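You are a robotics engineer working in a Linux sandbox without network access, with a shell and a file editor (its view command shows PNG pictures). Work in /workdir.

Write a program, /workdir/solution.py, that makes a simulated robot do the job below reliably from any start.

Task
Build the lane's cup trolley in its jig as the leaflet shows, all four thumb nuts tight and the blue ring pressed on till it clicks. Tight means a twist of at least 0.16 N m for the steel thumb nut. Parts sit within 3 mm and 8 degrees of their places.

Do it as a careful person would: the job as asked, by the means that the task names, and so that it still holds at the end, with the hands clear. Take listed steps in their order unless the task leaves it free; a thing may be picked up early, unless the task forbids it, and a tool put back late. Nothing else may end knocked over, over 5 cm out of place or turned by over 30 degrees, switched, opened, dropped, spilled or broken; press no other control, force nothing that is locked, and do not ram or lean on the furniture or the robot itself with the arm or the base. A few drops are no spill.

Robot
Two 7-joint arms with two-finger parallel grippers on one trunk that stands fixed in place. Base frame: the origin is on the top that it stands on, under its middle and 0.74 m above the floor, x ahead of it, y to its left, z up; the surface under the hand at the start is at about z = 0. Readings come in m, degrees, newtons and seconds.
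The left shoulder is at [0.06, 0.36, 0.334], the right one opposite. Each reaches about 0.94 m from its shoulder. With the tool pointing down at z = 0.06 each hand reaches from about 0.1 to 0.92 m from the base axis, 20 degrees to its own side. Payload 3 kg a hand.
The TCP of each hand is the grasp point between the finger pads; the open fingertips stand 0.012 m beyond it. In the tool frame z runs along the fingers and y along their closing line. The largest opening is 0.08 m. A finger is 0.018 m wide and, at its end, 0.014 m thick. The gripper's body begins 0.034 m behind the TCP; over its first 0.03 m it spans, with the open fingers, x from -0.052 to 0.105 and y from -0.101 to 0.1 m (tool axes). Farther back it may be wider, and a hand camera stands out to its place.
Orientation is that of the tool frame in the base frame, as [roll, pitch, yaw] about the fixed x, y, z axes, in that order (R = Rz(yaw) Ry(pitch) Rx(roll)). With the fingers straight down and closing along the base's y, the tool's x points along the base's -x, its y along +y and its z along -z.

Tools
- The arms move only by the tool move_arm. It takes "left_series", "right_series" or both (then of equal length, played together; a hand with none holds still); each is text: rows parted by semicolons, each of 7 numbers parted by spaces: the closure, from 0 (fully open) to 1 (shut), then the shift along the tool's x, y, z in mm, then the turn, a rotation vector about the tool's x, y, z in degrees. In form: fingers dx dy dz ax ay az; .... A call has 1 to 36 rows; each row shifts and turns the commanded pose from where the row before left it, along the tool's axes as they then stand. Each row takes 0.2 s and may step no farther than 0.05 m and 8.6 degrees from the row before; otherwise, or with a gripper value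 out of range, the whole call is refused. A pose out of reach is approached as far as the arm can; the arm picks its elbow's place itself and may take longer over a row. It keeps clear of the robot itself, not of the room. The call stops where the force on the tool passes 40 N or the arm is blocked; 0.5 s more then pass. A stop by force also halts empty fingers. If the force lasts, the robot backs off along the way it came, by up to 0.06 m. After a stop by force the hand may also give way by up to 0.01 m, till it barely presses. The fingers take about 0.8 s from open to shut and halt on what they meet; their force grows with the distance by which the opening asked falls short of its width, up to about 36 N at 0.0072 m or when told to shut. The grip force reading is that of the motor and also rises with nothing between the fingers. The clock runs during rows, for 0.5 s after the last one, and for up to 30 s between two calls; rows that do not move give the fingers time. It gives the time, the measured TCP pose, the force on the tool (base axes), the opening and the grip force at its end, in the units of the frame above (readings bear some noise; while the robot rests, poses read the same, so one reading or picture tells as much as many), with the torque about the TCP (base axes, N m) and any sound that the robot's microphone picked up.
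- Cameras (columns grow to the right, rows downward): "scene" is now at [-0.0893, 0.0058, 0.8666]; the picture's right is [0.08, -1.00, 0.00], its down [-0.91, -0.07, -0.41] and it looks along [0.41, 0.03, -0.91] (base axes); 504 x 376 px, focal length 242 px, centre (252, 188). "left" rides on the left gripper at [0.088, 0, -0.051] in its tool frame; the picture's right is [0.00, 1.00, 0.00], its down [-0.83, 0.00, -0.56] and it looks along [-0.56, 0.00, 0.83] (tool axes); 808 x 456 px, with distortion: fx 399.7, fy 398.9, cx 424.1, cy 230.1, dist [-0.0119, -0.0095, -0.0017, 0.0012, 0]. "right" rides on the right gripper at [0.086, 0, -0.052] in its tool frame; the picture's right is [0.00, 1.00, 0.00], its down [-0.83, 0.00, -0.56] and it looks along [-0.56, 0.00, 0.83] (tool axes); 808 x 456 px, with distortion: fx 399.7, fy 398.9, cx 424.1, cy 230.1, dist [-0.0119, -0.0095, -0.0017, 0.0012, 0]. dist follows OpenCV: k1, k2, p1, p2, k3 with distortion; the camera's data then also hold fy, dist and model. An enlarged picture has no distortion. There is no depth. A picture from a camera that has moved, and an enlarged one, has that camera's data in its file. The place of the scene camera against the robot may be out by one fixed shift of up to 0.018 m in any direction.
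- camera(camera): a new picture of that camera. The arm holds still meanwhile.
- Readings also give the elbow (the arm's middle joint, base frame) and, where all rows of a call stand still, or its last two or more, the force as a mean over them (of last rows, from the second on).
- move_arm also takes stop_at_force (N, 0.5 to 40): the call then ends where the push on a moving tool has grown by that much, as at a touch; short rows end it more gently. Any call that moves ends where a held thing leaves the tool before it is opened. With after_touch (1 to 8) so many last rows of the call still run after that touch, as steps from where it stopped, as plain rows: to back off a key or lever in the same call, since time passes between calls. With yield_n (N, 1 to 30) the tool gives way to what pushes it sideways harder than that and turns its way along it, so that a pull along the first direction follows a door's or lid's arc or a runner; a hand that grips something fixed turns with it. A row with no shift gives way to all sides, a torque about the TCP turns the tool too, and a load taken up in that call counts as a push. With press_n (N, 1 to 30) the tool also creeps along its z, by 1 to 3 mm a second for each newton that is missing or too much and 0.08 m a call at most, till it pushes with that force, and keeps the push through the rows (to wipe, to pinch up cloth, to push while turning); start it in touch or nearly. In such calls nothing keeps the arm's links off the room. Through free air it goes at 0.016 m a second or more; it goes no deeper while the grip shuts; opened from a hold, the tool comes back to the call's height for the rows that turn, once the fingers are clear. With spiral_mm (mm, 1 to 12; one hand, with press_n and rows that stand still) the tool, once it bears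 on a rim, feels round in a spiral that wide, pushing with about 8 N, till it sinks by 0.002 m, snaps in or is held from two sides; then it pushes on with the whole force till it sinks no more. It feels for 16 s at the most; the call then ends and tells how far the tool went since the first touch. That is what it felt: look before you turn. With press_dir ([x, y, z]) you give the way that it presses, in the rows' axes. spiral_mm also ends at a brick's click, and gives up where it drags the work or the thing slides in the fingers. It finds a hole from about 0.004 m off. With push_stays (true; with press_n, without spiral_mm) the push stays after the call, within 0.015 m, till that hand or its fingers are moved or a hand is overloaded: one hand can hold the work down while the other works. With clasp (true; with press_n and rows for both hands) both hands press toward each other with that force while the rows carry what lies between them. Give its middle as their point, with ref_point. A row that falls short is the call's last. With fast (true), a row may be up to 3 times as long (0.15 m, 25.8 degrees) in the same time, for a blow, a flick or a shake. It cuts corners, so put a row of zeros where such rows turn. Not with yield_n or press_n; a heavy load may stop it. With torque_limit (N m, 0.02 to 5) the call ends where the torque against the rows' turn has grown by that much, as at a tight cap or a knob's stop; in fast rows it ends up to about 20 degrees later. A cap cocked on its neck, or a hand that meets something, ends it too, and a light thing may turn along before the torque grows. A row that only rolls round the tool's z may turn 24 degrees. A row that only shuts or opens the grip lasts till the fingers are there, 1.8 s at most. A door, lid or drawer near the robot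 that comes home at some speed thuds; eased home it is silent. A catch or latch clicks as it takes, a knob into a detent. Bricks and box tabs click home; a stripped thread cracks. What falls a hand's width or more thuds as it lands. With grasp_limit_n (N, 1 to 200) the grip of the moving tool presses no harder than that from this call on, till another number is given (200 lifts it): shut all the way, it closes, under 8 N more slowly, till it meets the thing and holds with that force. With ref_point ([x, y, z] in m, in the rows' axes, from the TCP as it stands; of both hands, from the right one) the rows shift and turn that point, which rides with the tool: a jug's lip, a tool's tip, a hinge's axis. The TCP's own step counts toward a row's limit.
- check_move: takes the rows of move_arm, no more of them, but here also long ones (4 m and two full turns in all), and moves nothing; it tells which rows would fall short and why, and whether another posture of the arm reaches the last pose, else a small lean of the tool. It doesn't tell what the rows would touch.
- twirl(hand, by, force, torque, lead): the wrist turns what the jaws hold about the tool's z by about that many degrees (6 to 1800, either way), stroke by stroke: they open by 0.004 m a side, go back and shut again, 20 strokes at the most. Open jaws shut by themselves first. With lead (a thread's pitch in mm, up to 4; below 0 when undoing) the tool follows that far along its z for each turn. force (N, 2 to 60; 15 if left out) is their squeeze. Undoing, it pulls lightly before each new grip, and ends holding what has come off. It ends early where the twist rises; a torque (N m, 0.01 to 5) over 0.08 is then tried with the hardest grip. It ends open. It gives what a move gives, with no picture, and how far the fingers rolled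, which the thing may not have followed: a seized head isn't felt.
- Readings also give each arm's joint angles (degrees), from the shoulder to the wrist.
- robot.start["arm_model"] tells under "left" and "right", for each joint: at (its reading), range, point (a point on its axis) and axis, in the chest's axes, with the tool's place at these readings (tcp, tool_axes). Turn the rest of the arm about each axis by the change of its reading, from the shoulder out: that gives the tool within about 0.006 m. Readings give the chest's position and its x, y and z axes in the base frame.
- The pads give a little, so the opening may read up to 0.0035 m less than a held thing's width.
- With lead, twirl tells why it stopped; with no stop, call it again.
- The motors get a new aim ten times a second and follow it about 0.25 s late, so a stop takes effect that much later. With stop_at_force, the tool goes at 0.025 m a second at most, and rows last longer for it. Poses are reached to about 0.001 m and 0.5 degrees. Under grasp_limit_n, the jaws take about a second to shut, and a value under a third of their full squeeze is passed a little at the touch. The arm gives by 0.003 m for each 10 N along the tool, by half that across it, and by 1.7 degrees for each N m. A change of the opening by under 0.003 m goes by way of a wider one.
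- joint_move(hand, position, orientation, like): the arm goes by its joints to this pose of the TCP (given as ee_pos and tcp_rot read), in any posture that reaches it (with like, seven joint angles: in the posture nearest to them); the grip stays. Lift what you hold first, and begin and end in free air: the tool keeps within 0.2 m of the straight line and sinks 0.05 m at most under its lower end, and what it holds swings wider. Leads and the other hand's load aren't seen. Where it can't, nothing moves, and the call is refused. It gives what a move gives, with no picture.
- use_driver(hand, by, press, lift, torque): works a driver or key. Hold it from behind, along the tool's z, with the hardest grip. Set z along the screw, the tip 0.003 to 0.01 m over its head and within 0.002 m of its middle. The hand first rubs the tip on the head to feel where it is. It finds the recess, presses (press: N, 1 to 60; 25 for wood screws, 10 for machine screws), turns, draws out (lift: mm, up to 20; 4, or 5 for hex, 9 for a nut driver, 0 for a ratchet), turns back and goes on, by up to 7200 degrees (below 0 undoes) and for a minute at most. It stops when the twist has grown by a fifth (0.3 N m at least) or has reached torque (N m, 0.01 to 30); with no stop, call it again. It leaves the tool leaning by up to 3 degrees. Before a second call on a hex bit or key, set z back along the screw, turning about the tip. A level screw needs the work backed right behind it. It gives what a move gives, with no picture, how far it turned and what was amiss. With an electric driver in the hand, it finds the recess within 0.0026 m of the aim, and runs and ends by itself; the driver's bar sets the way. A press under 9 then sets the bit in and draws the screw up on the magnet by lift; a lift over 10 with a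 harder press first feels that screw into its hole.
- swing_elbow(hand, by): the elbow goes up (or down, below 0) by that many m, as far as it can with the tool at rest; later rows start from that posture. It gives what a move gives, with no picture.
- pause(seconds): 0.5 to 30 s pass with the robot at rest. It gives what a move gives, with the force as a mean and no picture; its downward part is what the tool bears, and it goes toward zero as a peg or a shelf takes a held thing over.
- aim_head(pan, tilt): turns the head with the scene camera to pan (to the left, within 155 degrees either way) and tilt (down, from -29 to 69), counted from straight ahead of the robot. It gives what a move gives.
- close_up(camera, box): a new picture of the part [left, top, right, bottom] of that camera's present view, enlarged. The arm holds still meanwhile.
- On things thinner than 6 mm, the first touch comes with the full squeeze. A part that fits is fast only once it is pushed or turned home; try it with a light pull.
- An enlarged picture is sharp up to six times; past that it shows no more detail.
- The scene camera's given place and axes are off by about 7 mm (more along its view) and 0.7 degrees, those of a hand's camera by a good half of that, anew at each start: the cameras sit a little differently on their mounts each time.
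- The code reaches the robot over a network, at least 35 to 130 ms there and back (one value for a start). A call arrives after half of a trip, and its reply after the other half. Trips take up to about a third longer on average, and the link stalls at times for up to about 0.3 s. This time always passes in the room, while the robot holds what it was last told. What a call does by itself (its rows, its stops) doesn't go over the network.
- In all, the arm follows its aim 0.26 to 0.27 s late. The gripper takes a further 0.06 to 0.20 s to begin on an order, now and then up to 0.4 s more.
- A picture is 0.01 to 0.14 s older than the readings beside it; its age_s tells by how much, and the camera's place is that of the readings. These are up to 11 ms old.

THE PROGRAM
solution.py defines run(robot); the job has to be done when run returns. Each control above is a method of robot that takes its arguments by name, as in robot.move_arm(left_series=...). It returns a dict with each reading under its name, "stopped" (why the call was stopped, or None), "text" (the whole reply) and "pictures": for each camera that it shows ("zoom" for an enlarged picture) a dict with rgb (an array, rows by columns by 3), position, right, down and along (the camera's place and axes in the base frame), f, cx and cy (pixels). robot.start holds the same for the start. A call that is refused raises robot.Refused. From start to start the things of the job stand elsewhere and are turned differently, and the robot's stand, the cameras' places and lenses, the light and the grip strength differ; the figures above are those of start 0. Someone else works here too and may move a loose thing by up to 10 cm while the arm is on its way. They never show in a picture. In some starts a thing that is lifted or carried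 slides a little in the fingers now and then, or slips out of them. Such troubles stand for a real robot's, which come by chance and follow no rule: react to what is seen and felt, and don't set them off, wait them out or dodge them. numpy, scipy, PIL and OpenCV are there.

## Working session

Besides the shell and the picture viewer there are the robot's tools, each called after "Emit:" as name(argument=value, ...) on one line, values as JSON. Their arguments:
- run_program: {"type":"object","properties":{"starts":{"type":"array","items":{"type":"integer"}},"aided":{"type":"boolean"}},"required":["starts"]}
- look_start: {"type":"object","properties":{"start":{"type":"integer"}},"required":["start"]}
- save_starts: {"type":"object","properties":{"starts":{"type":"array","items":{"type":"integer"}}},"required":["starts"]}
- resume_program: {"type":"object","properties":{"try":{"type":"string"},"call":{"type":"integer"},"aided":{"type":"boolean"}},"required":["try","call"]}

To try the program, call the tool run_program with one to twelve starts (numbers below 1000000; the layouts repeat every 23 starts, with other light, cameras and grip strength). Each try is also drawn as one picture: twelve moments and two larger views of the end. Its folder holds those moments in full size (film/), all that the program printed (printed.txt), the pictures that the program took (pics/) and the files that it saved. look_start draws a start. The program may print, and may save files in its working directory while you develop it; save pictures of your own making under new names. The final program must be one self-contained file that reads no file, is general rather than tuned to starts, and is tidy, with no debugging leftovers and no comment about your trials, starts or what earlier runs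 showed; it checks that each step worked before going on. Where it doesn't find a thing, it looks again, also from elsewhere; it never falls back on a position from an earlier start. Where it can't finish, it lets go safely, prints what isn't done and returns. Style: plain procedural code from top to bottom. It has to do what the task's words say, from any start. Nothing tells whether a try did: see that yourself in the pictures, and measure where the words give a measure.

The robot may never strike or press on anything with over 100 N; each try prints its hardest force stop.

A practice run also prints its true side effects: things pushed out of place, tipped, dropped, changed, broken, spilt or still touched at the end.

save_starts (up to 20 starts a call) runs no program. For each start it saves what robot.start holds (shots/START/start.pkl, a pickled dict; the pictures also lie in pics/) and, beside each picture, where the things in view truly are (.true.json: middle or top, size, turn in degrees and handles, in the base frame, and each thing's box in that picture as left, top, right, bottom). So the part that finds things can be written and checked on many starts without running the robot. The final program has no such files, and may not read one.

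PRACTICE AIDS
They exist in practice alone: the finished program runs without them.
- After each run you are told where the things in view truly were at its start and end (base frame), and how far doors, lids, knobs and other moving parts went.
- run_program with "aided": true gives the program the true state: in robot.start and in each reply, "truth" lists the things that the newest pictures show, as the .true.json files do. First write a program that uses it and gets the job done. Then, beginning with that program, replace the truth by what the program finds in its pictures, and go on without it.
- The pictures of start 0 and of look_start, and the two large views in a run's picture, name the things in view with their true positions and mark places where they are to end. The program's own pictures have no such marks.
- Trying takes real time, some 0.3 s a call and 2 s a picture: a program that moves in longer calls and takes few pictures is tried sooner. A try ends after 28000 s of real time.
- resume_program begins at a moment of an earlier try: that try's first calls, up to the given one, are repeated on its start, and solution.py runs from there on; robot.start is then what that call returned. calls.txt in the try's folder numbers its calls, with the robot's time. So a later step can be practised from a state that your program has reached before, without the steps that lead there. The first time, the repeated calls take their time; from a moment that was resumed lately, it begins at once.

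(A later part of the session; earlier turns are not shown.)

```bash
cd /workdir; cat src/45_parts.py src/50_look.py
```

```text
# ---------------------------------------------------------------- the loose parts

def loose(kind, foot, axes, miss):
    """A part on the bench; `miss` tells by how much its picture differs from what it should be."""
    return dict(kind=kind, foot=foot, axes=axes, miss=miss, level=0.0, tries=0, clutter=np.zeros((0, 4)))


def middle_of(kind):
    return np.array([0, 0, PARTS[kind]["height"] / 2])


def centre_of(thing):
    return thing["foot"] + thing["axes"] @ middle_of(thing["kind"])


def outline_of(kind):
    """Points whose hull is the part, in its own axes."""
    if kind in SHAPES:
        return np.vstack([circle(radius, z) for radius, *ends in SHAPES[kind][0] for z in ends])
    half = CHASSIS if kind == "deck" else (CLAMP_LENGTH / 2, PARTS[kind]["width"] / 2)
    return np.vstack([grid([-1, 1], [-1, 1]) * [*half, 0] + [0, 0, z] for z in (0, PARTS[kind]["height"])])


def resting(kind, spot, axes):
    """The foot of a part that rests with its middle over a spot."""
    return spot - at_height(axes @ middle_of(kind), (outline_of(kind) @ axes[2]).min())


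def fit_outline(view, contour, points, guess, pose, prior=0):
    """Fits the numbers of pose(numbers) = (foot, axes) so that the points' hull matches a contour.

    Gives the numbers and the mismatch in metres.
    """
    directions = circle(1, 0)[:, :2].T
    seen = (contour @ directions).max(0)
    pixel = norm(pose(guess)[0] - view["place"]) / view["f"]

    def misses(numbers):
        foot, axes = pose(numbers)
        pixels = np.clip(project(view, foot + points @ axes.T), 0, view["value"].shape[::-1])
        miss = (pixels @ directions).max(0) - seen
        return miss - np.clip(miss.mean(), -1, 1.5)

    numbers = least_squares(lambda x: np.r_[misses(x), (x - guess) * prior], guess, x_scale="jac", loss="soft_l1",
                            max_nfev=25).x
    return numbers, np.sqrt(np.mean(misses(numbers) ** 2)) * pixel


def standing(numbers):
    return at_height(numbers, 0), turn(2, np.degrees(numbers[2]) if len(numbers) > 2 else 0)


def patches(view, kind):
    """Contours of the patches that have this part's colour."""
    mask = view["colours"][kind].astype(np.uint8)
    if kind != "ring":
        mask = cv2.morphologyEx(mask, cv2.MORPH_OPEN, np.ones((3, 3)))
    mask = cv2.morphologyEx(mask, cv2.MORPH_CLOSE, np.ones((5, 5)))
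    contours = cv2.findContours(mask, cv2.RETR_EXTERNAL, cv2.CHAIN_APPROX_NONE)[0]
    return [contour[:, 0].astype(np.float32) for contour in contours]


def find_coloured(view, kind):
    """Patches of a part's colour and of about its size."""
    least = 0.3 * np.prod(np.sort(np.ptp(outline_of(kind), axis=0))[:2])
    for contour in patches(view, kind):
        depth = (on_level(view, contour.mean(0), 0.01) - view["place"]) @ view["axes"][:, 2]
        if depth > 1.5 or not least < cv2.contourArea(cv2.convexHull(contour)) * (depth / view["f"]) ** 2 < 0.006:
            continue
        flat = on_level(view, contour, PARTS[kind]["height"] / 2)[:, :2]
        guess = flat.mean(0)
        if kind == "clamp":
            long_way = np.linalg.svd(flat - guess, full_matrices=False)[2][0]
            guess = np.r_[guess, np.arctan2(long_way[1], long_way[0])]
        numbers, miss = fit_outline(view, contour, outline_of(kind), guess, standing)
        yield loose(kind, *standing(numbers), miss)


def holes_on_top(view, clamp):
    """Whether the clamp shows its two holes in its upper face."""
    top = np.vstack([circle(radius, PARTS["clamp"]["height"], 12) for radius in (0.001, 0.0025)])
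    spots = np.array([top + [x, 0, 0] for x in (-0.016, 0.016, -0.006, 0.006)])
    shades = np.percentile(sample(view["value"], project(view, clamp["foot"] + spots @ clamp["axes"].T)), 15, axis=1)
    log('   holes', shades)  # dev
    return shades[:2].mean() < 0.75 * shades[2:].mean()


def drawing(view, kind, foot, axes, half):
    """A round part as the camera would see it, with a number for each kind of surface and for the ground round it."""
    cylinders, bores, _ = SHAPES[kind]
    corner = project(view, foot + axes @ middle_of(kind)) - half

    def paint(canvas, points, label):
        if len(points) > 2:
            pixels = np.round((project(view, foot + points @ axes.T) - corner) * 16).astype(np.int32)
            cv2.fillConvexPoly(canvas, cv2.convexHull(pixels), label, shift=4)

    canvas, beyond = np.zeros((2, 2 * half + 1, 2 * half + 1), np.uint8)
    cv2.circle(canvas, (half, half), half, 1, -1)
    sight, normals = unit(view["place"] - foot - axes @ middle_of(kind)), circle(1, 0, 48) @ axes.T
    near = int(sight @ axes[:, 2] > 0)
    mirrors_ceiling = (normals @ sight > 0) & (2 * (normals @ sight) * normals[:, 2] > sight[2])
    for radius, *ends in cylinders if near else cylinders[::-1]:
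        rims = np.array([circle(radius, z, 48) for z in ends])
        paint(canvas, rims.reshape(-1, 3), 2)
        paint(canvas, rims[:, mirrors_ceiling].reshape(-1, 3), 3)
        paint(canvas, rims[near], 4)
    paint(canvas, circle(bores[near], near * PARTS[kind]["height"]), 5)
    paint(beyond, circle(bores[1 - near], (1 - near) * PARTS[kind]["height"]), 1)
    return np.where((canvas == 5) & (beyond == 1), 1, canvas)


def match_drawing(view, layers, kind, spots, axes):
    """The share of the picture's contrast that a part's drawing explains, with the part at each of a grid of spots."""
    spot = spots[:spots.shape[1]].mean((0, 1))
    foot = resting(kind, spot, axes)
    centres = project(view, spots + foot + axes @ middle_of(kind) - spot)
    middle = centres.mean((0, 1)).round()
    scale = view["f"] / ((spot - view["place"]) @ view["axes"][:, 2])
    half = round(scale * (norm(outline_of(kind) - middle_of(kind)).max() + 0.004))
    play = int(np.abs(centres - middle).max()) + 2
    windows = [cv2.getRectSubPix(layer, (2 * (half + play) + 1,) * 2, tuple(middle.tolist())) for layer in layers]
    labels = drawing(view, kind, foot, axes, half)

    def total(window, mask):
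        return cv2.matchTemplate(window, mask.astype(np.float32), cv2.TM_CCORR)

    masks = [labels == label for label in np.unique(labels)[1:]]
    sums = np.array([[total(window, mask) for window in windows] for mask in masks])
    even = (sums.sum(0) ** 2).sum(0) / np.count_nonzero(labels)
    explained = sum((part ** 2).sum(0) / mask.sum() for part, mask in zip(sums, masks)) - even
    contrast = total(sum(window ** 2 for window in windows), labels > 0) - even
    return sample((explained / (contrast + 0.003 * labels.size)).astype(np.float32), centres - middle + play)


def settle_round(views, thing):
    """Gives a round part the resting pose that explains the views best.

    Tells how much of their contrast that explains, and by how much it beats the other tilts.
    """
    kind = thing["kind"]
    layers = [[view["grey"], 3 * view["value"]] if kind == "nut" else [view["colours"][kind].astype(np.float32)]
              for view in views]
    steps = np.arange(-0.012, 0.0121, 0.0004)
    flat = at_height(centre_of(thing), thing["level"]) + grid(steps, steps).reshape(len(steps), len(steps), 3)
    rises = (0, -0.004, -0.008, 0.005, 0.01, 0.015) if len(views) > 1 else (0,)
    spots = np.vstack([flat + [0, 0, rise] for rise in rises if thing["level"] + rise > -0.001])
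    matches = []
    for tilt in SHAPES[kind][2]:
        for heading in range(0, 360, 15) if tilt % 180 else [0]:
            axes = turn(2, heading) @ turn(0, tilt)
            share = np.mean([match_drawing(view, seen, kind, spots, axes) for view, seen in zip(views, layers)], 0)
            share -= 0.04 * (spots[..., 2] != thing["level"]) + 0.03 * (tilt == 47)
            best = spots.reshape(-1, 3)[share.argmax()]
            near = (share > share.max() - 0.015) & (norm(spots - best) < 0.002)
            matches.append((share.max(), tilt, spots[near].mean(0), axes))
    upright = matches[0]
    share, tilt, spot, axes = max(matches, key=lambda match: match[0])
    if len(views) == 1 and share < upright[0] + 0.1:
        share, tilt, spot, axes = upright
    thing.update(foot=resting(kind, spot, axes), axes=axes, level=spot[2])
    log('   settled', kind, len(views), tilt, spot, share, max(match[0] for match in matches if match[1] != tilt))  # dev
    return share, share - max(match[0] for match in matches if match[1] != tilt)


def find_nuts(view, middle, half, cell):
    """Grey spots with bench around them; a round one is the likelier to be a nut."""
    points, bench, grey, _ = from_above(view, middle, half, cell, PARTS["nut"]["height"])
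    disc = np.min([ring_mean(grey, cell, 0.005, 0.0095, heading, 31) for heading in range(0, 360, 60)], 0)
    sides = np.sort([ring_mean(bench, cell, 0.0135, 0.017, heading, 23) for heading in range(0, 360, 45)], 0)
    score = np.maximum(disc, 0.7 * ring_mean(grey, cell, 0, 0.0065)) * (sides.mean(0) + sides[0] / 2) / 1.5
    for at in peaks(score, 0.33, round(0.024 / cell)):
        yield loose("nut", at_height(points[at], 0), np.eye(3), 0.004 * (1 - score[at]))


def find_decks(view, middle, half):
    """Black discs in the middle of a light oblong."""
    cell = 0.002
    points, _, grey, value = from_above(view, middle, half, cell, 0.018)
    sheet = np.min([ring_mean(value * grey, cell, 0.028, 0.036, heading, 31) for heading in range(0, 360, 60)], 0)
    score = (1 - ring_mean(value, cell, 0, 0.019) / np.maximum(sheet, 0.02)) * (ring_mean(grey, cell, 0, 0.036) > 0.8)
    for at in peaks(score, 0.25, 25):
        points_near, _, grey, value = from_above(view, points[at], 0.09, cell, 0.01)
        light = grey * (value > 0.6 * sheet[at])
        x, y = np.moveaxis(points_near[..., :2] - points[at][:2], -1, 0)
        beyond = [beyond_box(x, y, yaw, CHASSIS) for yaw in range(180)]
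        match = [light[np.abs(far + 0.006) < 0.006].mean() - light[np.abs(far - 0.006) < 0.006].mean() for far in beyond]
        if max(match) > 0.3:
            yield loose("deck", at_height(points[at], 0.004), turn(2, np.argmax(match)), 0.0)


def fit_deck(views, foot, axes, prior):
    """The deck's foot and axes from its edges, its holes and its black disc, with the share of them that agree."""
    rim, outward = box_edges(CHASSIS, DECK_THICKNESS)
    rounds = [circle(DECK_DISC, PARTS["deck"]["height"], 48)]
    rounds += [circle(DECK_HOLE, DECK_THICKNESS, 12) + [*stud, 0] for stud in STUDS]
    points = np.vstack([rim] + rounds)
    normals = np.vstack([outward] + [unit(round_ - round_.mean(0)) for round_ in rounds])
    signs = np.repeat([0, 1, 0], [len(rim), 48, 48])

    def pose(numbers):
        return foot + numbers[:3], Rotation.from_rotvec(numbers[3:]).as_matrix() @ axes

    def place(numbers, view):
        origin, turned = pose(numbers)
        placed = origin + points @ turned.T
        return view, placed, normals @ turned.T, signs, project(view, placed)[:, 1] < view["clear_rows"]

    numbers, share = fit_edges(views, np.zeros(6), place, prior, (16, 12, 8, 5, 3, 2, 2))
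    return *pose(numbers), share


def hidden_by_work(job, view, thing):
    """Whether what looks like a loose part is a part of the work, the robot or a drawing in the leaflet."""
    top = thing["foot"] + [0, 0, 0.012]
    level = 0.03 if thing["kind"] in ("clamp", "tag", "bush", "wheel") else 0.056
    x, y, _ = to_frame(job["jig"], on_level(view, project(view, top), level))
    on_plate = (np.abs(to_frame(job["jig"], top)[:2]) < PLATE).all()
    by_arm = min(norm((top - shoulder)[:2]) for shoulder in job["shoulder"].values()) < 0.11
    return (on_plate or beyond_box(x, y, 0, CHASSIS) < 0.003 or by_arm or on_leaflet(job, view, top)
            or to_frame(job["leaflet"], top)[1] > WALL_BEHIND)


def in_plain_view(view, thing, margin):
    """Whether all of a part lies in the picture and clear of the fingers."""
    pixels = project(view, thing["foot"] + outline_of(thing["kind"]) @ thing["axes"].T)
    return in_picture(view, pixels, margin).all() and pixels[:, 1].max() < view["clear_rows"] - margin


def find_things(job, view, middle, half, cell):
    """The loose parts that a view shows about a point."""
    decks = [deck for deck in find_decks(view, middle, half) if not hidden_by_work(job, view, deck)][:1]
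    nuts = [nut for nut in find_nuts(view, middle, half, cell) if all(
        beyond_box(*(nut["foot"] - deck["foot"])[:2], yaw_of(-deck["axes"]), CHASSIS) > 0.004 for deck in decks)]
    others = nuts + [thing for kind in COLOURS for thing in find_coloured(view, kind)]
    things = []
    for thing in decks + sorted(others, key=lambda thing: thing["miss"]):
        if (np.abs(thing["foot"] - middle)[:2].max() < half and in_plain_view(view, thing, 3)
                and not hidden_by_work(job, view, thing)
                and all(norm(thing["foot"] - other["foot"]) > 0.012 for other in things)):
            things.append(thing)
    return things


def clutter_round(view, thing):
    """Posts for the dark, low things near a part, such as the deck's rest."""
    points, _, _, value = from_above(view, thing["foot"], 0.06, 0.001, 0.01)
    pixels = project(view, points)
    red, green, blue = np.moveaxis(cv2.blur(sample(view["rgb"], pixels), (3, 3)), -1, 0)
    own = np.zeros(view["value"].shape, np.float32)
    hull = cv2.convexHull(project(view, thing["foot"] + outline_of(thing["kind"]) @ thing["axes"].T).astype(np.int32))
    cv2.fillConvexPoly(own, hull, 1)
    own = cv2.dilate(own, np.ones((9, 9)))
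    own[int(view["clear_rows"]):] = 1
    dark = (red > 0.93 * green) & (blue > 1.02 * green) & (value < 0.4) & (sample(own, pixels) == 0)
    posts = points[::2, ::2][ndimage.binary_erosion(dark, iterations=2)[::2, ::2]]
    return np.c_[posts, np.full(len(posts), 0.002)]


# ---------------------------------------------------------------- looking

def enlarged(robot, camera, box):
    return robot.close_up(camera=camera, box=[float(side) for side in box])["pictures"]["zoom"]


def scene_view(robot, job, pan=0):
    """A sharp view of the bench from the head, with both arms out of the way."""
    for hand in sorted(SIDE, key=lambda hand: -tool_pose(job, hand)[0][0]):
        park(robot, job, hand)
    job["now"] = robot.aim_head(pan=pan, tilt=64)
    picture = robot.camera(camera="scene")["pictures"]["scene"]
    whole = view_of(picture, balanced(picture["rgb"]))
    size = np.array(picture["rgb"].shape[1::-1])
    corners = np.clip(project(whole, grid([-0.02, 0.8], [-0.56, 0.56]) @ turn(2, pan).T), 0, size)
    low, high = corners.min(0), corners.max(0)
    tile = size * (((high - low) / [3, 2] + 4) / size).max()
    starts = grid(np.linspace(low[0], high[0] - tile[0], 3), np.linspace(low[1], high[1] - tile[1], 2))[:, :2]
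    view = stitched([enlarged(robot, "scene", [*start, *start + tile]) for start in np.clip(starts, 0, size - tile)])
    return dict(view, place=view["place"] + job["scene shift"])


def hand_view(robot, job, hand):
    """What a hand's camera sees once the arm is at rest."""
    note(job, hand, robot.pause(seconds=0.5))
    picture = enlarged(robot, hand, [0, 0, *robot.start["pictures"][hand]["rgb"].shape[1::-1]])
    view = remounted(view_of(picture, balanced(picture["rgb"])), job["fix"].get(hand, np.zeros(6)))
    position, axes = tool_pose(job, hand)
    return dict(view, clear_rows=project(view, position + axes @ [0.012, 0, FINGERTIP])[1])


def find_work(robot, job):
    """Finds the jig and the leaflet; gives the view that showed them."""
    for pan in (0, 20, -20):
        view = scene_view(robot, job, pan)
        score, jig = find_jig(view, (0.4, 0), 0.5, 0.004, np.arange(0, 180, 3.0))
        leaflet = find_leaflet(view, jig) if score > 1.1 else None
        log('work', score, jig, leaflet)  # dev
        if leaflet:
            job["jig"], job["leaflet"] = (jig[0], jig[1], leaflet[2] + wrap(jig[2] - leaflet[2], 180)), leaflet
            return view
    raise RuntimeError("the jig and the leaflet are not to be seen")


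def measure_jig(robot, job, hand):
    """Looks at the jig from several sides to learn how the hand's camera sits and where this arm finds the chassis."""
    middle = at_height(job["jig"], 0)
    outward = middle - job["shoulder"][hand]
    for extra in (0, 25, -25):
        views = []
        for heading, sideways in ((60, 0), (-30, -0.07), (-30, 0.07), (-130, 0)):
            others = np.array([0, 15, -15, 30, -30, 45, -45])
            axes = pointing_down(np.degrees(np.arctan2(outward[1], outward[0])) - SIDE[hand] * heading + extra + others)
            if reach(robot, job, [hand], middle + axes @ [0.055, sideways, -0.195], axes, np.abs(others))[0]:
                views.append(hand_view(robot, job, hand))
        fitted = fit_jig(views, job["jig"])
        if fitted:
            job["fix"][hand], job["chassis"][hand] = fitted
            return


def list_things(job, view):
    """Notes the loose parts, and the bare places on the bench, that the head's camera shows."""
    job["things"] = find_things(job, view, np.array([0.4, 0, 0]), 0.56, 0.001)
    points, bench, _, _ = from_above(view, (0.35, 0), 0.4, 0.002, 0)
    bare = ndimage.distance_transform_edt(np.pad(bench > 0.5, 1))[1:-1, 1:-1] * 0.002
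    job["bare"] = np.c_[points[::8, ::8].reshape(-1, 3), bare[::8, ::8].ravel()]
    log('things', [(t['kind'], t['foot'][:2].round(3).tolist(), round(float(t['miss']) * 1000, 1)) for t in job['things']])  # dev


def survey(robot, job):
    """Finds the jig and the parts, and sorts the hands, the one farther from the wall first."""
    view = find_work(robot, job)
    hands = sorted(SIDE, key=lambda hand: to_frame(job["leaflet"], job["shoulder"][hand])[1])
    for hand in reversed(hands):
        measure_jig(robot, job, hand)
    job["hands"] = [hand for hand in hands if hand in job["fix"]]
    if not job["hands"]:
        raise RuntimeError("the hand cameras don't make out the jig")
    chassis = job["chassis"][job["hands"][0]]
    shift = at_height(chassis, 0) - at_height(job["jig"], 0)
    job["scene shift"], job["jig"] = shift, chassis
    job["leaflet"] = (*(at_height(job["leaflet"], 0) + shift)[:2], job["leaflet"][2])
    list_things(job, dict(view, place=view["place"] + shift))


def look_down(robot, job, hand):
    """Brings the list of loose parts up to date under a hand; gives the view and the parts in it."""
    view = hand_view(robot, job, hand)
    below = on_level(view, view["centre"], 0)
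    seen = find_things(job, view, below, 0.14, 0.0005)
    for old in list(job["things"]):
        same = [new for new in seen if new["kind"] == old["kind"] and norm(new["foot"] - old["foot"]) < 0.02]
        for new in same:
            new["tries"] = old["tries"]
        if same or (norm(old["foot"] - below) < 0.06 and in_plain_view(view, old, 15)):
            forget(job, old)
    job["things"] += seen
    log('seen', [(t['kind'], t['foot'][:2].round(4).tolist(), round(float(t['miss']) * 1000, 1)) for t in seen])  # dev
    return view, seen


def forget(job, thing):
    job["things"] = [other for other in job["things"] if other is not thing]


def known(job, kind):
    return [thing for thing in job["things"] if thing["kind"] == kind]


def look_at(robot, job, spot, yaw):
    """Points a hand's camera at a spot, if possible looking along a yaw; gives the hand, or None."""
    others = np.arange(-180, 180, 15.0)
    axes = pointing_down(yaw + others)
    return reach(robot, job, job["hands"], spot + axes @ [0.03, 0, -0.15], axes, np.abs(others), 250)[0]


def search(robot, job, kind):
    """Looks for a part from the head, then with the hands, beginning where the robot is in the head's way."""
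    list_things(job, scene_view(robot, job))
    corners = [((0.09, 0, 0), 180), ((0.03, 0.1, 0), -130), ((0.03, -0.1, 0), 130)]
    spots = [(spot, 180) for spot in grid([0.2, 0.35, 0.5, 0.65], np.arange(-0.5, 0.55, 0.2))]
    for spot, yaw in corners + sorted(spots, key=lambda spot: norm(spot[0] - job["last seen"])):
        if known(job, kind):
            return
        hand = look_at(robot, job, np.array(spot), yaw)
        if hand:
            look_down(robot, job, hand)
    for pan in (25, -25):
        if not known(job, kind):
            list_things(job, scene_view(robot, job, pan))
    if not known(job, kind):
        raise RuntimeError(f"no {kind} is to be seen")
```

```bash
cd /workdir; cat src/60_work.py src/70_run.py
```

```text
# ---------------------------------------------------------------- taking and putting down

def opening_for(width, spare=0.016):
    return np.minimum(width + spare, OPENING - 0.002)


def grips(job, thing):
    """The ways to take a part: TCP positions, tool axes, widths between the fingers and costs.

    A part on its side is best taken with the hand leaning far over, so that leaning the other way stands it up.
    """
    kind, part, up = thing["kind"], PARTS[thing["kind"]], thing["axes"][:, 2]
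    if up[2] > 0.7:
        yaws, leans, _ = grid(np.arange(0, 360, 90 if kind == "clamp" else 15), [0] if kind == "deck" else LEANS).T
        axes = thing["axes"] @ pointing_down(yaws) @ turn(1, leans)
        targets = thing["foot"] + (part["grip"] - 0.006) * up - 0.006 * axes[:, :, 2]
        widths = np.where((kind == "clamp") & (yaws % 180 > 0), CLAMP_LENGTH, part["width"])
        costs = np.where(leans != 0, 110 + np.abs(leans), 0) + 40 * (widths > part["width"])
    else:
        yaws, leans, _ = grid([180, 0], LEANS).T
        axes = pointing_down(np.degrees(np.arctan2(up[1], up[0])) + yaws) @ turn(1, leans)
        either_way = kind in ("tag", "wheel", "clamp")
        targets = centre_of(thing) + np.outer(np.where((yaws == 0) & either_way, -0.004, 0.004), up)
        widths = np.full(len(axes), CLAMP_LENGTH if kind == "clamp" else part["width"])
        costs = np.minimum(4 * (leans + 30), 140 + np.abs(leans) / 5) + 150 * ((yaws == 0) & (not either_way))
    targets[:, 2] = np.maximum(targets[:, 2], lowest_tcp(axes))
    return targets, axes, widths, costs + crowding(obstacles(job, thing), targets, axes, opening_for(widths))


def settle_deck(view, deck):
    """Puts the deck where its edges are, with its lowest corner on the bench or on its rest."""
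    foot, axes, share = fit_deck([view], deck["foot"], deck["axes"], np.array([10, 10, 30, 3, 3, 1]))
    lowest = (foot + (grid([-1, 1], [-1, 1]) * [*CHASSIS, 0]) @ axes.T)[:, 2].min()
    sight = foot - view["place"]
    deck["foot"], deck["axes"] = foot - sight / sight[2] * (lowest if lowest < 0.006 else 0), axes
    log('deck', foot, deck['foot'], yaw_of(-axes), np.degrees(np.arccos(axes[2, 2])), lowest, share)  # dev
    return share > 0.4


def hover_over(robot, job, kind):
    """Brings an open hand over a part that it has just seen; gives the hand, the part and its grip, or None."""
    if not known(job, kind):
        search(robot, job, kind)
    thing = min(known(job, kind), key=lambda thing: thing["tries"] + norm(thing["foot"] - job["last seen"]))
    targets, axes, widths, costs = grips(job, thing)
    hand, index = reach(robot, job, job["hands"], targets, axes, costs)
    log('== hover', kind, thing['foot'], hand, index, None if index is None else costs[index])  # dev
    thing["tries"] += 0.02 if hand else 1
    if not hand:
        return None
    set_fingers(robot, job, hand, opening_for(widths[index]))
    job["last seen"] = thing["foot"]
    view, seen = look_down(robot, job, hand)
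    same = [new for new in seen if new["kind"] == kind and norm((new["foot"] - thing["foot"])[:2]) < 0.02]
    if not same or (kind == "deck" and not settle_deck(view, same[0])):
        return None
    thing, planned, width = same[0], costs[index], widths[index]
    if kind in COLOURS:
        settle_coloured(view, thing)
    thing["clutter"] = clutter_round(view, thing)
    targets, axes, widths, costs = grips(job, thing)
    likeness = (axes * job["aim"][hand][1]).sum((1, 2))
    index = likeness.argmax()
    log('   grip', index, costs[index], likeness[index], len(thing['clutter']))  # dev
    if likeness[index] > 2.95 and widths[index] == width and costs[index] < planned + 15:
        return hand, thing, targets[index], axes[index], width
    return None


def in_fingers(thing, position, axes, width):
    """How a part lies in the tool's axes once the fingers have centred it."""
    kind, turned = thing["kind"], axes.T @ thing["axes"]
    if kind in ("tag", "wheel", "clamp") and thing["axes"][2, 2] < 0.7 and turned[0, 2] < 0:
        turned = turned @ turn(0, 180)
    centre = (centre_of(thing) - position) @ axes * [1, 0, 1]
    return dict(kind=kind, width=width, foot=centre - turned @ middle_of(kind), axes=turned)


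def lean_of(held):
    """The hand's lean at which the held part is upright."""
    return wrap(np.degrees(np.arctan2(held["axes"][0, 2], -held["axes"][2, 2])) - 60) + 60


def holding(job, hand, held):
    return abs(job["now"][hand + "_grip_width"] - held["width"] + 0.001) < 0.004


def take(robot, job, kind):
    """Picks a part up; gives the hand and how the part lies in it."""
    for _ in range(12):
        found = hover_over(robot, job, kind)
        if not found:
            continue
        hand, thing, target, axes, width = found
        slide(robot, job, hand, drawn_back(target, axes, target[2] + 0.04), axes)
        if not slide(robot, job, hand, target, axes, step=0.005, stop_at_force=8)["stopped"]:
            position, axes = tool_pose(job, hand)
            held = in_fingers(thing, position, axes, width)
            set_fingers(robot, job, hand, 0)
            if holding(job, hand, held):
                forget(job, thing)
                back_out(robot, job, hand)
                log('   held', held['foot'] * 1000)  # dev
                if holding(job, hand, held):
                    return hand, held
        log('!! grip failed')  # dev
        set_fingers(robot, job, hand, opening_for(width))
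        back_out(robot, job, hand)
    raise RuntimeError(f"the {kind} can't be picked up")


def carrying_poses(held, foot, yaws):
    """Tool poses that bring a held part upright to a place, at each of some yaws."""
    axes = turn(2, yaws) @ held["axes"].T
    return foot - axes @ held["foot"], axes


def foot_height(job, hand, held):
    position, axes = tool_pose(job, hand)
    return (position + axes @ held["foot"])[2]


def let_go(robot, job, hand, held):
    set_fingers(robot, job, hand, opening_for(held["width"], 0.008))
    back_out(robot, job, hand)


def put_down(robot, job, hand, held):
    """Stands a held part on a bare place of the bench where it is easy to take."""
    kind, posts = held["kind"], obstacles(job)
    spots, bare = job["bare"][:, :3], job["bare"][:, 3]
    room = np.minimum(bare, (norm(spots[:, None, :2] - posts[:, :2]) - posts[:, 3]).min(1))
    room -= {"deck": norm(CHASSIS), "clamp": CLAMP_LENGTH / 2}.get(kind, PARTS[kind]["radius"])
    stretch = sum(np.abs(norm((spots - job["shoulder"][arm])[:, :2]) - 0.5) for arm in (hand, job["hands"][0]))
    axes = pointing_down(np.arange(0, 360, 15.0)) @ turn(1, np.clip(lean_of(held), -30, 52))
    points = (held["foot"] + outline_of(kind) @ held["axes"].T) @ axes[0, 2]
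    for spot in spots[np.argsort(stretch - 8 * np.minimum(room, 0.04))[:30:3]]:
        targets = spot - axes @ centre_of(held)
        targets[:, 2] = max(-points.min(), lowest_tcp(axes[0]) - 0.0015)
        costs = crowding(posts, targets, axes, opening_for(held["width"]))
        _, index = reach(robot, job, [hand], targets, axes, costs, 150)
        log('== put down', spot, index, lean_of(held))  # dev
        if index is not None:
            slide(robot, job, hand, drawn_back(targets[index], axes[index], targets[index, 2] + 0.012))
            slide(robot, job, hand, targets[index] - [0, 0, 0.001], step=0.003, stop_at_force=4)
            let_go(robot, job, hand, held)
            job["things"].append(loose(kind, spot, turn(2, yaw_of(-axes[index] @ held["axes"])), 0.0))
            job["last seen"] = spot
            return
    raise RuntimeError(f"there is no place to put the {kind} down")


# ---------------------------------------------------------------- building

def bring_over(robot, job, hand, held, step):
    """Carries a part over its place; gives its yaw there, or None if this hand can't get there."""
    kind, place, _, seat = step
    chassis = job["chassis"][hand]
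    foot = from_frame(chassis, (*place, seat))
    yaws = chassis[2] + np.arange(0, 360, 180 if kind in ("clamp", "deck") else 15)
    targets, axes = carrying_poses(held, foot, yaws)
    costs = crowding(obstacles(job), targets, axes, opening_for(held["width"], 0.008))
    if kind == "nut":
        outward = foot - job["shoulder"][hand]
        start = np.degrees(np.arctan2(outward[1], outward[0])) + WOUND_BACK[hand]
        yaws = np.array([start - yaw_of(held["axes"].T)])
        targets, axes = carrying_poses(held, foot, yaws)
        costs = np.zeros(1)
    _, index = reach(robot, job, [hand], targets, axes, costs)
    log('== over', kind, hand, index, None if index is None else costs[index])  # dev
    return None if index is None else yaws[index]


def see_in_hand(robot, job, hand, held):
    """Corrects how the part lies in the fingers by what the hand's camera shows."""
    view = hand_view(robot, job, hand)
    position, axes = tool_pose(job, hand)
    if held["kind"] == "deck":
        view["clear_rows"] = len(view["rgb"])
        foot, turned, share = fit_deck([view], position + axes @ held["foot"], axes @ held["axes"],
                                       np.array([100, 100, 100, 20, 20, 3]))
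        log('   deck in hand', held['foot'] * 1000, (foot - position) @ axes * 1000, Rotation.from_matrix(turned @ (axes @ held['axes']).T).as_rotvec(degrees=True), share)  # dev
        if share > 0.35:
            held["foot"], held["axes"] = (foot - position) @ axes, axes.T @ turned
    log('   expect', position + axes @ centre_of(held))  # dev


def lower_in(robot, job, hand, held, step, yaw):
    """Lowers a part onto its place, feeling for the way if it meets a rim; tells whether it went in."""
    kind, place, touch, seat = step
    target, axes = carrying_poses(held, from_frame(job["chassis"][hand], (*place, seat)), yaw)
    above = target + [0, 0, touch - seat + 0.004]
    slide(robot, job, hand, above + [0, 0, 0.02], axes)
    line_up(robot, job, hand, above, axes)
    reply = slide(robot, job, hand, at_height(job["aim"][hand][0], target[2] - 0.003), step=0.004, stop_at_force=6)
    log('   lowered', foot_height(job, hand, held), seat)  # dev
    if kind == "nut":
        return foot_height(job, hand, held) < touch + 0.002
    if kind == "ring" and "snap" in reply["text"]:
        return True
    if foot_height(job, hand, held) > seat + 0.0025 and holding(job, hand, held):
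        reply = stay(robot, job, hand, 10, press_n=10, spiral_mm=4, press_dir=(-axes[2]).tolist())
        job["aim"][hand] = tool_pose(job, hand)
        log('   spiralled', foot_height(job, hand, held), seat)  # dev
    return foot_height(job, hand, held) < seat + 0.0025 and holding(job, hand, held)


def roll(robot, job, hand, angle, pace, sink=0.0, **options):
    """Turns the tool about its own axis, with a row for the fingers before and a row of rest after."""
    count = int(np.ceil(abs(angle) / pace))
    closure = job["closure"][hand]
    rows = [(0, 0)] + [(sink / count, angle / count)] * count + [(0, 0)]
    position, axes = job["aim"][hand]
    job["aim"][hand] = position + sink * axes[:, 2], axes @ turn(2, angle)
    text = ";".join(f"{closure:.3f} 0 0 {depth * 1000:.3f} 0 0 {by:.3f}" for depth, by in rows)
    return note(job, hand, robot.move_arm(**{hand + "_series": text}, **options))


def tighten(robot, job, hand, held, step):
    """Runs a nut down its stud and tightens it; tells whether it holds against the proof torque."""
    width = held["width"]
    middle, start = job["aim"][hand]
    lowest = step[3] + 0.016

    def wind_back():
        job["closure"][hand] = 1 - (width + 0.009) / OPENING
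        turned = wrap(yaw_of(start) - yaw_of(job["aim"][hand][1]) - 150) + 150
        sink = np.clip(job["aim"][hand][0][2] - lowest, 0, NUT_PITCH * turned / 360)
        roll(robot, job, hand, -turned, 24, sink)

    for _ in range(18):
        job["closure"][hand] = 1 - (width - 0.003) / OPENING
        seated = roll(robot, job, hand, STROKE, 24, torque_limit=0.07)["stopped"]
        if not holding(job, hand, held):
            return False
        wind_back()
        if seated:
            set_fingers(robot, job, hand, 0, grasp_limit_n=36)
            roll(robot, job, hand, 60, 4)
            wind_back()
            set_fingers(robot, job, hand, 0)
            reply = roll(robot, job, hand, 60, 2, torque_limit=PROOF_TORQUE)
            log('   proof', reply['stopped'])  # dev
            if reply["stopped"]:
                return True
            wind_back()
    return False


def fit_part(robot, job, step):
    """Fetches a part and fits it; after a failure it is put down and taken anew."""
    kind = step[0]
    for _ in range(6):
        hand, held = take(robot, job, kind)
        yaw = None
        if abs(lean_of(held)) < 5 and (kind != "nut" or hand == job["hands"][0]):
            yaw = bring_over(robot, job, hand, held, step)
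        if yaw is not None and holding(job, hand, held):
            see_in_hand(robot, job, hand, held)
            if lower_in(robot, job, hand, held, step, yaw) and (kind != "nut" or tighten(robot, job, hand, held, step)):
                let_go(robot, job, hand, held)
                job["built"].append(step)
                hand_view(robot, job, hand)  # dev
                return
            log('!! not in')  # dev
            back_out(robot, job, hand)
        if holding(job, hand, held):
            put_down(robot, job, hand, held)
    raise RuntimeError(f"the {kind} won't go in")


def run(robot):
    robot = Spy(robot)  # dev
    start = robot.start
    job = {"now": start, "closure": dict.fromkeys(SIDE, 0.0), "limits": np.array(start["arm_model"]["right"]["range"]),
           "shoulder": {hand: np.add(start["chest position"], start["arm_model"][hand]["point"][0]) for hand in SIDE},
           "leaflet": (9.0, 0.0, -90.0), "scene shift": np.zeros(3), "fix": {}, "chassis": {},
           "things": [], "built": [], "last seen": np.array([0.35, 0.0, 0.0])}
    job["aim"] = {hand: tool_pose(job, hand) for hand in SIDE}
    try:
        survey(robot, job)
        for step in STEPS[:LAST]:
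            fit_part(robot, job, step)
        for hand in SIDE:
            park(robot, job, hand)
    except (RuntimeError, robot.Refused) as trouble:
        print("Stopped:", trouble)
        print("Not done:", ", ".join(step[0] for step in STEPS[len(job["built"]):]))
```

```bash
cd /workdir; cat build.sh; cat dev/spy.py dev/ed.py dev/ev.py dev/drops.py dev/x.sh dev/x_head.py dev/x_drop.py; cat /tmp/a.py
```

```text
#!/bin/sh
# build.sh dev [LAST] | final
cd /workdir
if [ "$1" = final ]; then cat src/[1-7]*.py | grep -v '# dev$' | sed 's/STEPS\[:LAST\]/STEPS/' > solution.py
else cat src/[1-6]*.py dev/spy.py src/7*.py | sed "s/^LAST=99/LAST=${2:-99}/" > solution.py; fi
python3 -m py_compile solution.py && python3 -m pyflakes solution.py 2>/dev/null; wc -l solution.py
LOG=open('log.txt','w')
LAST=99
def log(*a): print(*[np.round(x,4).tolist() if isinstance(x,(np.ndarray,float,np.floating)) else x for x in a],file=LOG,flush=True)
NAMES={'belt clamp':'clamp','sensor tag':'tag','brass bush':'bush','guide wheel':'wheel','trolley deck':'deck','steel thumb nut':'nut','cup ring':'ring'}
class Spy:
    def __init__(s,r): s.r=r; s.Refused=r.Refused; s.start=r.start; s.n=0; s.now=r.start; s.rec=[]
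    def __getattr__(s,n):
        f=getattr(s.r,n)
        def g(**k):
            try: r=f(**k)
            except s.r.Refused as e:
                log('REFUSED',n,str(e)[:200]); raise
            s.n+=1
            hs=[h for h in SIDE if h+'_series' in k or k.get('hand')==h]
            if 'left_ee_pos' in r: s.now=r
            if n in('move_arm','joint_move'):
                h=hs[0]
                extra=[l[:230] for l in r['text'].split('\n') if l.strip() and not l.startswith(('t:','left_','right_','chest','head','left joints','right joints'))]
                log(f'  #{s.n}',n[0],r['t'],h[0],r[h+'_ee_pos'],r[h+'_tcp_rot'],'F',r[h+'_force'],'T',r[h+'_torque'][2],'w',r[h+'_grip_width'],r[h+'_grasp_force'],[round(x) for x in r[h+'_joint angles']],{a:v for a,v in k.items() if not a.endswith('series')} if n[0]=='m' else '',extra or '')
            if n=='check_move' and 'every row' not in r['text']: log('  CHECK',r['text'][:500].replace('\n',' '))
            if n=='close_up':
                T=r.get('truth') or []; T=T['things'] if isinstance(T,dict) else T
                c=k['camera']; near=[]
                if c in SIDE:
                    p=np.array(s.now[c+'_ee_pos']); near=[(NAMES.get(t['name'],t['name']),t['centre'],t['yaw'],t['tilt']) for t in T if norm((t['centre']-p)[:2])<0.02]
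                log(f'  #{s.n} picture',c,near)
                s.rec.append(dict(n=s.n,cam=c,truth=T,now={a:v for a,v in s.now.items() if a not in('pictures','truth','text')}))
                import pickle; pickle.dump(s.rec,open('rec.pkl','wb'))
            return r
        return g


def ed(name,*pairs):
    import glob
    f=glob.glob('/workdir/src/'+name+'*')[0]; s=open(f).read()
    for a,b in zip(pairs[::2],pairs[1::2]):
        assert s.count(a)==1,(name,s.count(a),a[:60]); s=s.replace(a,b)
    open(f,'w').write(s)
def fn(name,func,new):
    """replace a whole top-level function"""
    import glob,re
    f=glob.glob('/workdir/src/'+name+'*')[0]; s=open(f).read()
    m=re.search(r'^def '+func+r'\(.*?(?=^\S|\Z)',s.replace('\ndef '+func+'(','\ndef '+func+'(',1),re.S|re.M)
    i=m.start(); j=re.search(r'\n\n\n(?=\S)|\n*\Z',s[i:]).start()+i
    s=s[:i]+new.strip('\n')+s[j:] if new else s[:i]+s[j:].lstrip('\n'); open(f,'w').write(s)
import sys,re,glob
# ev.py RUNPREFIX : one line a start of notable events
for d in sorted(glob.glob('runs/'+sys.argv[1]+'*')):
    L=open(d+'/log.txt').read().split('\n'); out=[]; n='0'; kind=''
    for l in L:
        m=re.match(r'  #(\d+) ',l)
        if m:
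            n=m.group(1)
            if re.search(r'passed its limit|blocked|overload',l) : out.append(f'{n}:STOP')
            s=re.findall(r'heard: ?([a-z, ]+)',l)
            if s: out.append(f'{n}:~'+s[0][:12])
            if 'left the' in l or 'slipped' in l or 'slid' in l: out.append(f'{n}:LOST')
        elif l.startswith('== hover'): kind=l.split()[2]
        elif l.startswith('!!'): out.append(f'{n}:{kind}!'+l[3:].replace(' ','_')[:30])
        elif 'spiralled' in l: a=l.split(); out.append(f'{n}:{kind}@sp{(float(a[1])-float(a[2]))*1000:.0f}')
        elif 'proof' in l: out.append('P' if 'None' not in l else 'p0')
        elif l.startswith('== put'): out.append(f'{n}:{kind}-put')
        elif 'CHECK' in l: out.append(f'{n}:chk')
    print(d[5:],' '.join(out))
exec(open('/workdir/dev/data.py').read())
import os,ast
def drops():
    """(start, kind, centre, yaw, tilt, [records])"""
    out=[]
    for d in sorted(glob.glob('/workdir/runs/029*')):
        R={r['n']:r for r in load2(d)}; cur=None
        for l in open(d+'/log.txt'):
            if l.startswith('== dropped'):
                a=l.split(); cur=(int(d.split('start')[1]),a[2],np.array(ast.literal_eval(l[l.index('('):l.index(')')+1])),float(a[-2]),float(a[-1]),[]); out.append(cur)
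            m=re.match(r'  #(\d+) picture (left|right)',l)
            if m and cur: cur[5].append(R[int(m.group(1))])
    return [o for o in out if o[5]]
def crop(v,c,half=45,size=130,im=None):
    im=cv2.copyMakeBorder(bgr(v) if im is None else im,200,200,200,200,0); p=project(v,c).astype(int).clip(-100,900)+200
    return cv2.resize(im[p[1]-half:p[1]+half,p[0]-half:p[0]+half],(size,size),interpolation=cv2.INTER_CUBIC)
def mosaic(ims,cols=12,f='/tmp/v.png'):
    ims=ims+[ims[0]*0]*(-len(ims)%cols); cv2.imwrite(f,np.vstack([np.hstack(ims[i:i+cols]) for i in range(0,len(ims),cols)]))
#!/bin/sh
cd /workdir; cat src/[1-6]*.py dev/spy.py dev/x_head.py dev/$1 > solution.py; python3 -m pyflakes solution.py | head
def new_job(robot):
    start = robot.start
    job = {"now": start, "closure": dict.fromkeys(SIDE, 0.0), "limits": np.array(start["arm_model"]["right"]["range"]) if "arm_model" in start else np.array([[-164.0, 164.0], [-99.0, 99.0], [-164.0, 164.0], [6.0, 174.0], [-164.0, 164.0], [-33.0, 179.0], [-209.0, 119.0]]),
           "shoulder": {'right':np.array([.06,-.36,.3338]),'left':np.array([.06,.36,.3338])},
           "leaflet": (9.0, 0.0, -90.0), "scene shift": np.zeros(3), "fix": {}, "chassis": {},
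           "things": [], "built": [], "last seen": np.array([0.35, 0.0, 0.0])}
    job["aim"] = {hand: tool_pose(job, hand) for hand in SIDE}
    return job
def run(robot):
    global known, search
    robot = Spy(robot); job = new_job(robot); survey(robot, job)
    rng=np.random.default_rng(int(robot.start['left_ee_pos'][0]*1e4))
    first=[t['foot'].copy() for t in job['things']]; T0=[t['centre'] for r in robot.rec for t in r['truth']]
    known=lambda job,kind:[t for t in job['things'] if t['kind']==kind and any(norm((t['foot']-f)[:2])<.015 for f in first)]
    def search(*a): raise RuntimeError('none left')
    used=[]
    for kind in ['deck','ring']+['nut']*4+['bush']*3+['wheel']*2+['tag','clamp']:
        try: hand,held=take(robot,job,kind)
        except RuntimeError as e: log('!! skip',kind,e); continue
        first=[f for f in first if norm((f-job['last seen'])[:2])>.02]
        spots,bare=job['bare'][:,:3],job['bare'][:,3]; posts=obstacles(job)
        room=np.minimum(bare,(norm(spots[:,None,:2]-posts[:,:2])-posts[:,3]).min(1))
        for u in used: room=np.minimum(room,norm(spots-u))
        ok=(spots[:,0]>.15)&(spots[:,0]<.62)&(np.abs(spots[:,1])<.4)
        for spot in spots[np.argsort(-room*ok)[:30:4]]:
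            axes=pointing_down(np.arange(0,360,30.))@turn(1,rng.uniform(-12,12) if kind in('deck','ring') else rng.uniform(-25,25))
            if reach(robot,job,[hand],at_height(spot,.126),axes,np.zeros(12),150)[0]: break
        used.append(spot); v=rng.uniform(-7,7,2)
        job['closure'][hand]=0.
        note(job,hand,robot.move_arm(**{hand+'_series':';'.join([f'0 {v[0]:.1f} {v[1]:.1f} 0 0 0 0']*4)})); job['aim'][hand]=tool_pose(job,hand)
        log('== drop',kind,job['aim'][hand][0])
    n=len(robot.rec); list_things(job,scene_view(robot,job))
    T={tuple(t['centre']):t for r in robot.rec[n:] for t in r['truth']}
    for c,t in T.items():
        if t['name'] in NAMES and min(norm(np.subtract(T0,c)))>.006:
            log('== dropped',NAMES[t['name']],c,t['yaw'],t['tilt']); y=rng.uniform(0,360)
            for k in range(3):
                others=np.arange(-50,51,12.5); axes=pointing_down(y+120*k+others)
                hand,_=reach(robot,job,job['hands'],at_height(np.array(c)+rng.normal(0,.004,3),.126),axes,np.abs(others),200)
                if hand: set_fingers(robot,job,hand,.04); hand_view(robot,job,hand)
exec(open('dev/data.py').read())
import ast
cv2.setNumThreads(1)
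# scene views of 029: nut candidates
for d in sorted(glob.glob('runs/029*')):
    R=load2(d); L=open(d+'/log.txt').read().replace('np.float64','')
    w=re.search(r'^work \S+ (.*)',L,re.M).group(1); a=[float(x) for x in re.findall(r'-?\d+\.\d+(?:e-?\d+)?',w)]
    S=[r for r in R if r['cam']=='scene']
    T0=[t for t in S[0]['T']+S[1]['T']+S[4]['T'] if t['kind']=='chassis'][0]; sh=at_height(T0['centre'],0)-at_height(a[:2],0)
    job=dict(jig=(*T0['centre'][:2],a[5]),leaflet=(a[3]+sh[0],a[4]+sh[1],a[5]),shoulder={'right':np.array([.06,-.36,.334]),'left':np.array([.06,.36,.334])})
    line=d[-7:]
    for X in (S[:6],S[-6:]):
        v=stitched([pic_of(r) for r in X]); v['place']=v['place']+sh
        T=np.array(list({tuple(t['centre']) for r in X for t in r['T'] if t['kind']=='nut'})).reshape(-1,3)
        N=[t for t in find_things(job,v,np.array([.4,0,0]),.56,.001) if t['kind']=='nut']
        hit=[round(t['miss']*1000,1) for t in N if len(T) and norm((T-t['foot'])[:,:2]).min()<.015]; fp=[(round(t['miss']*1000,1),*t['foot'][:2].round(2).tolist()) for t in N if not(len(T) and norm((T-t['foot'])[:,:2]).min()<.015)]
        line+=f" | {len(hit)}/{len(T)} {hit} fp {len(fp)} {fp[:2]}"
    print(line.replace('np.float32','').replace('np.float64','').replace(', ',','))
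```

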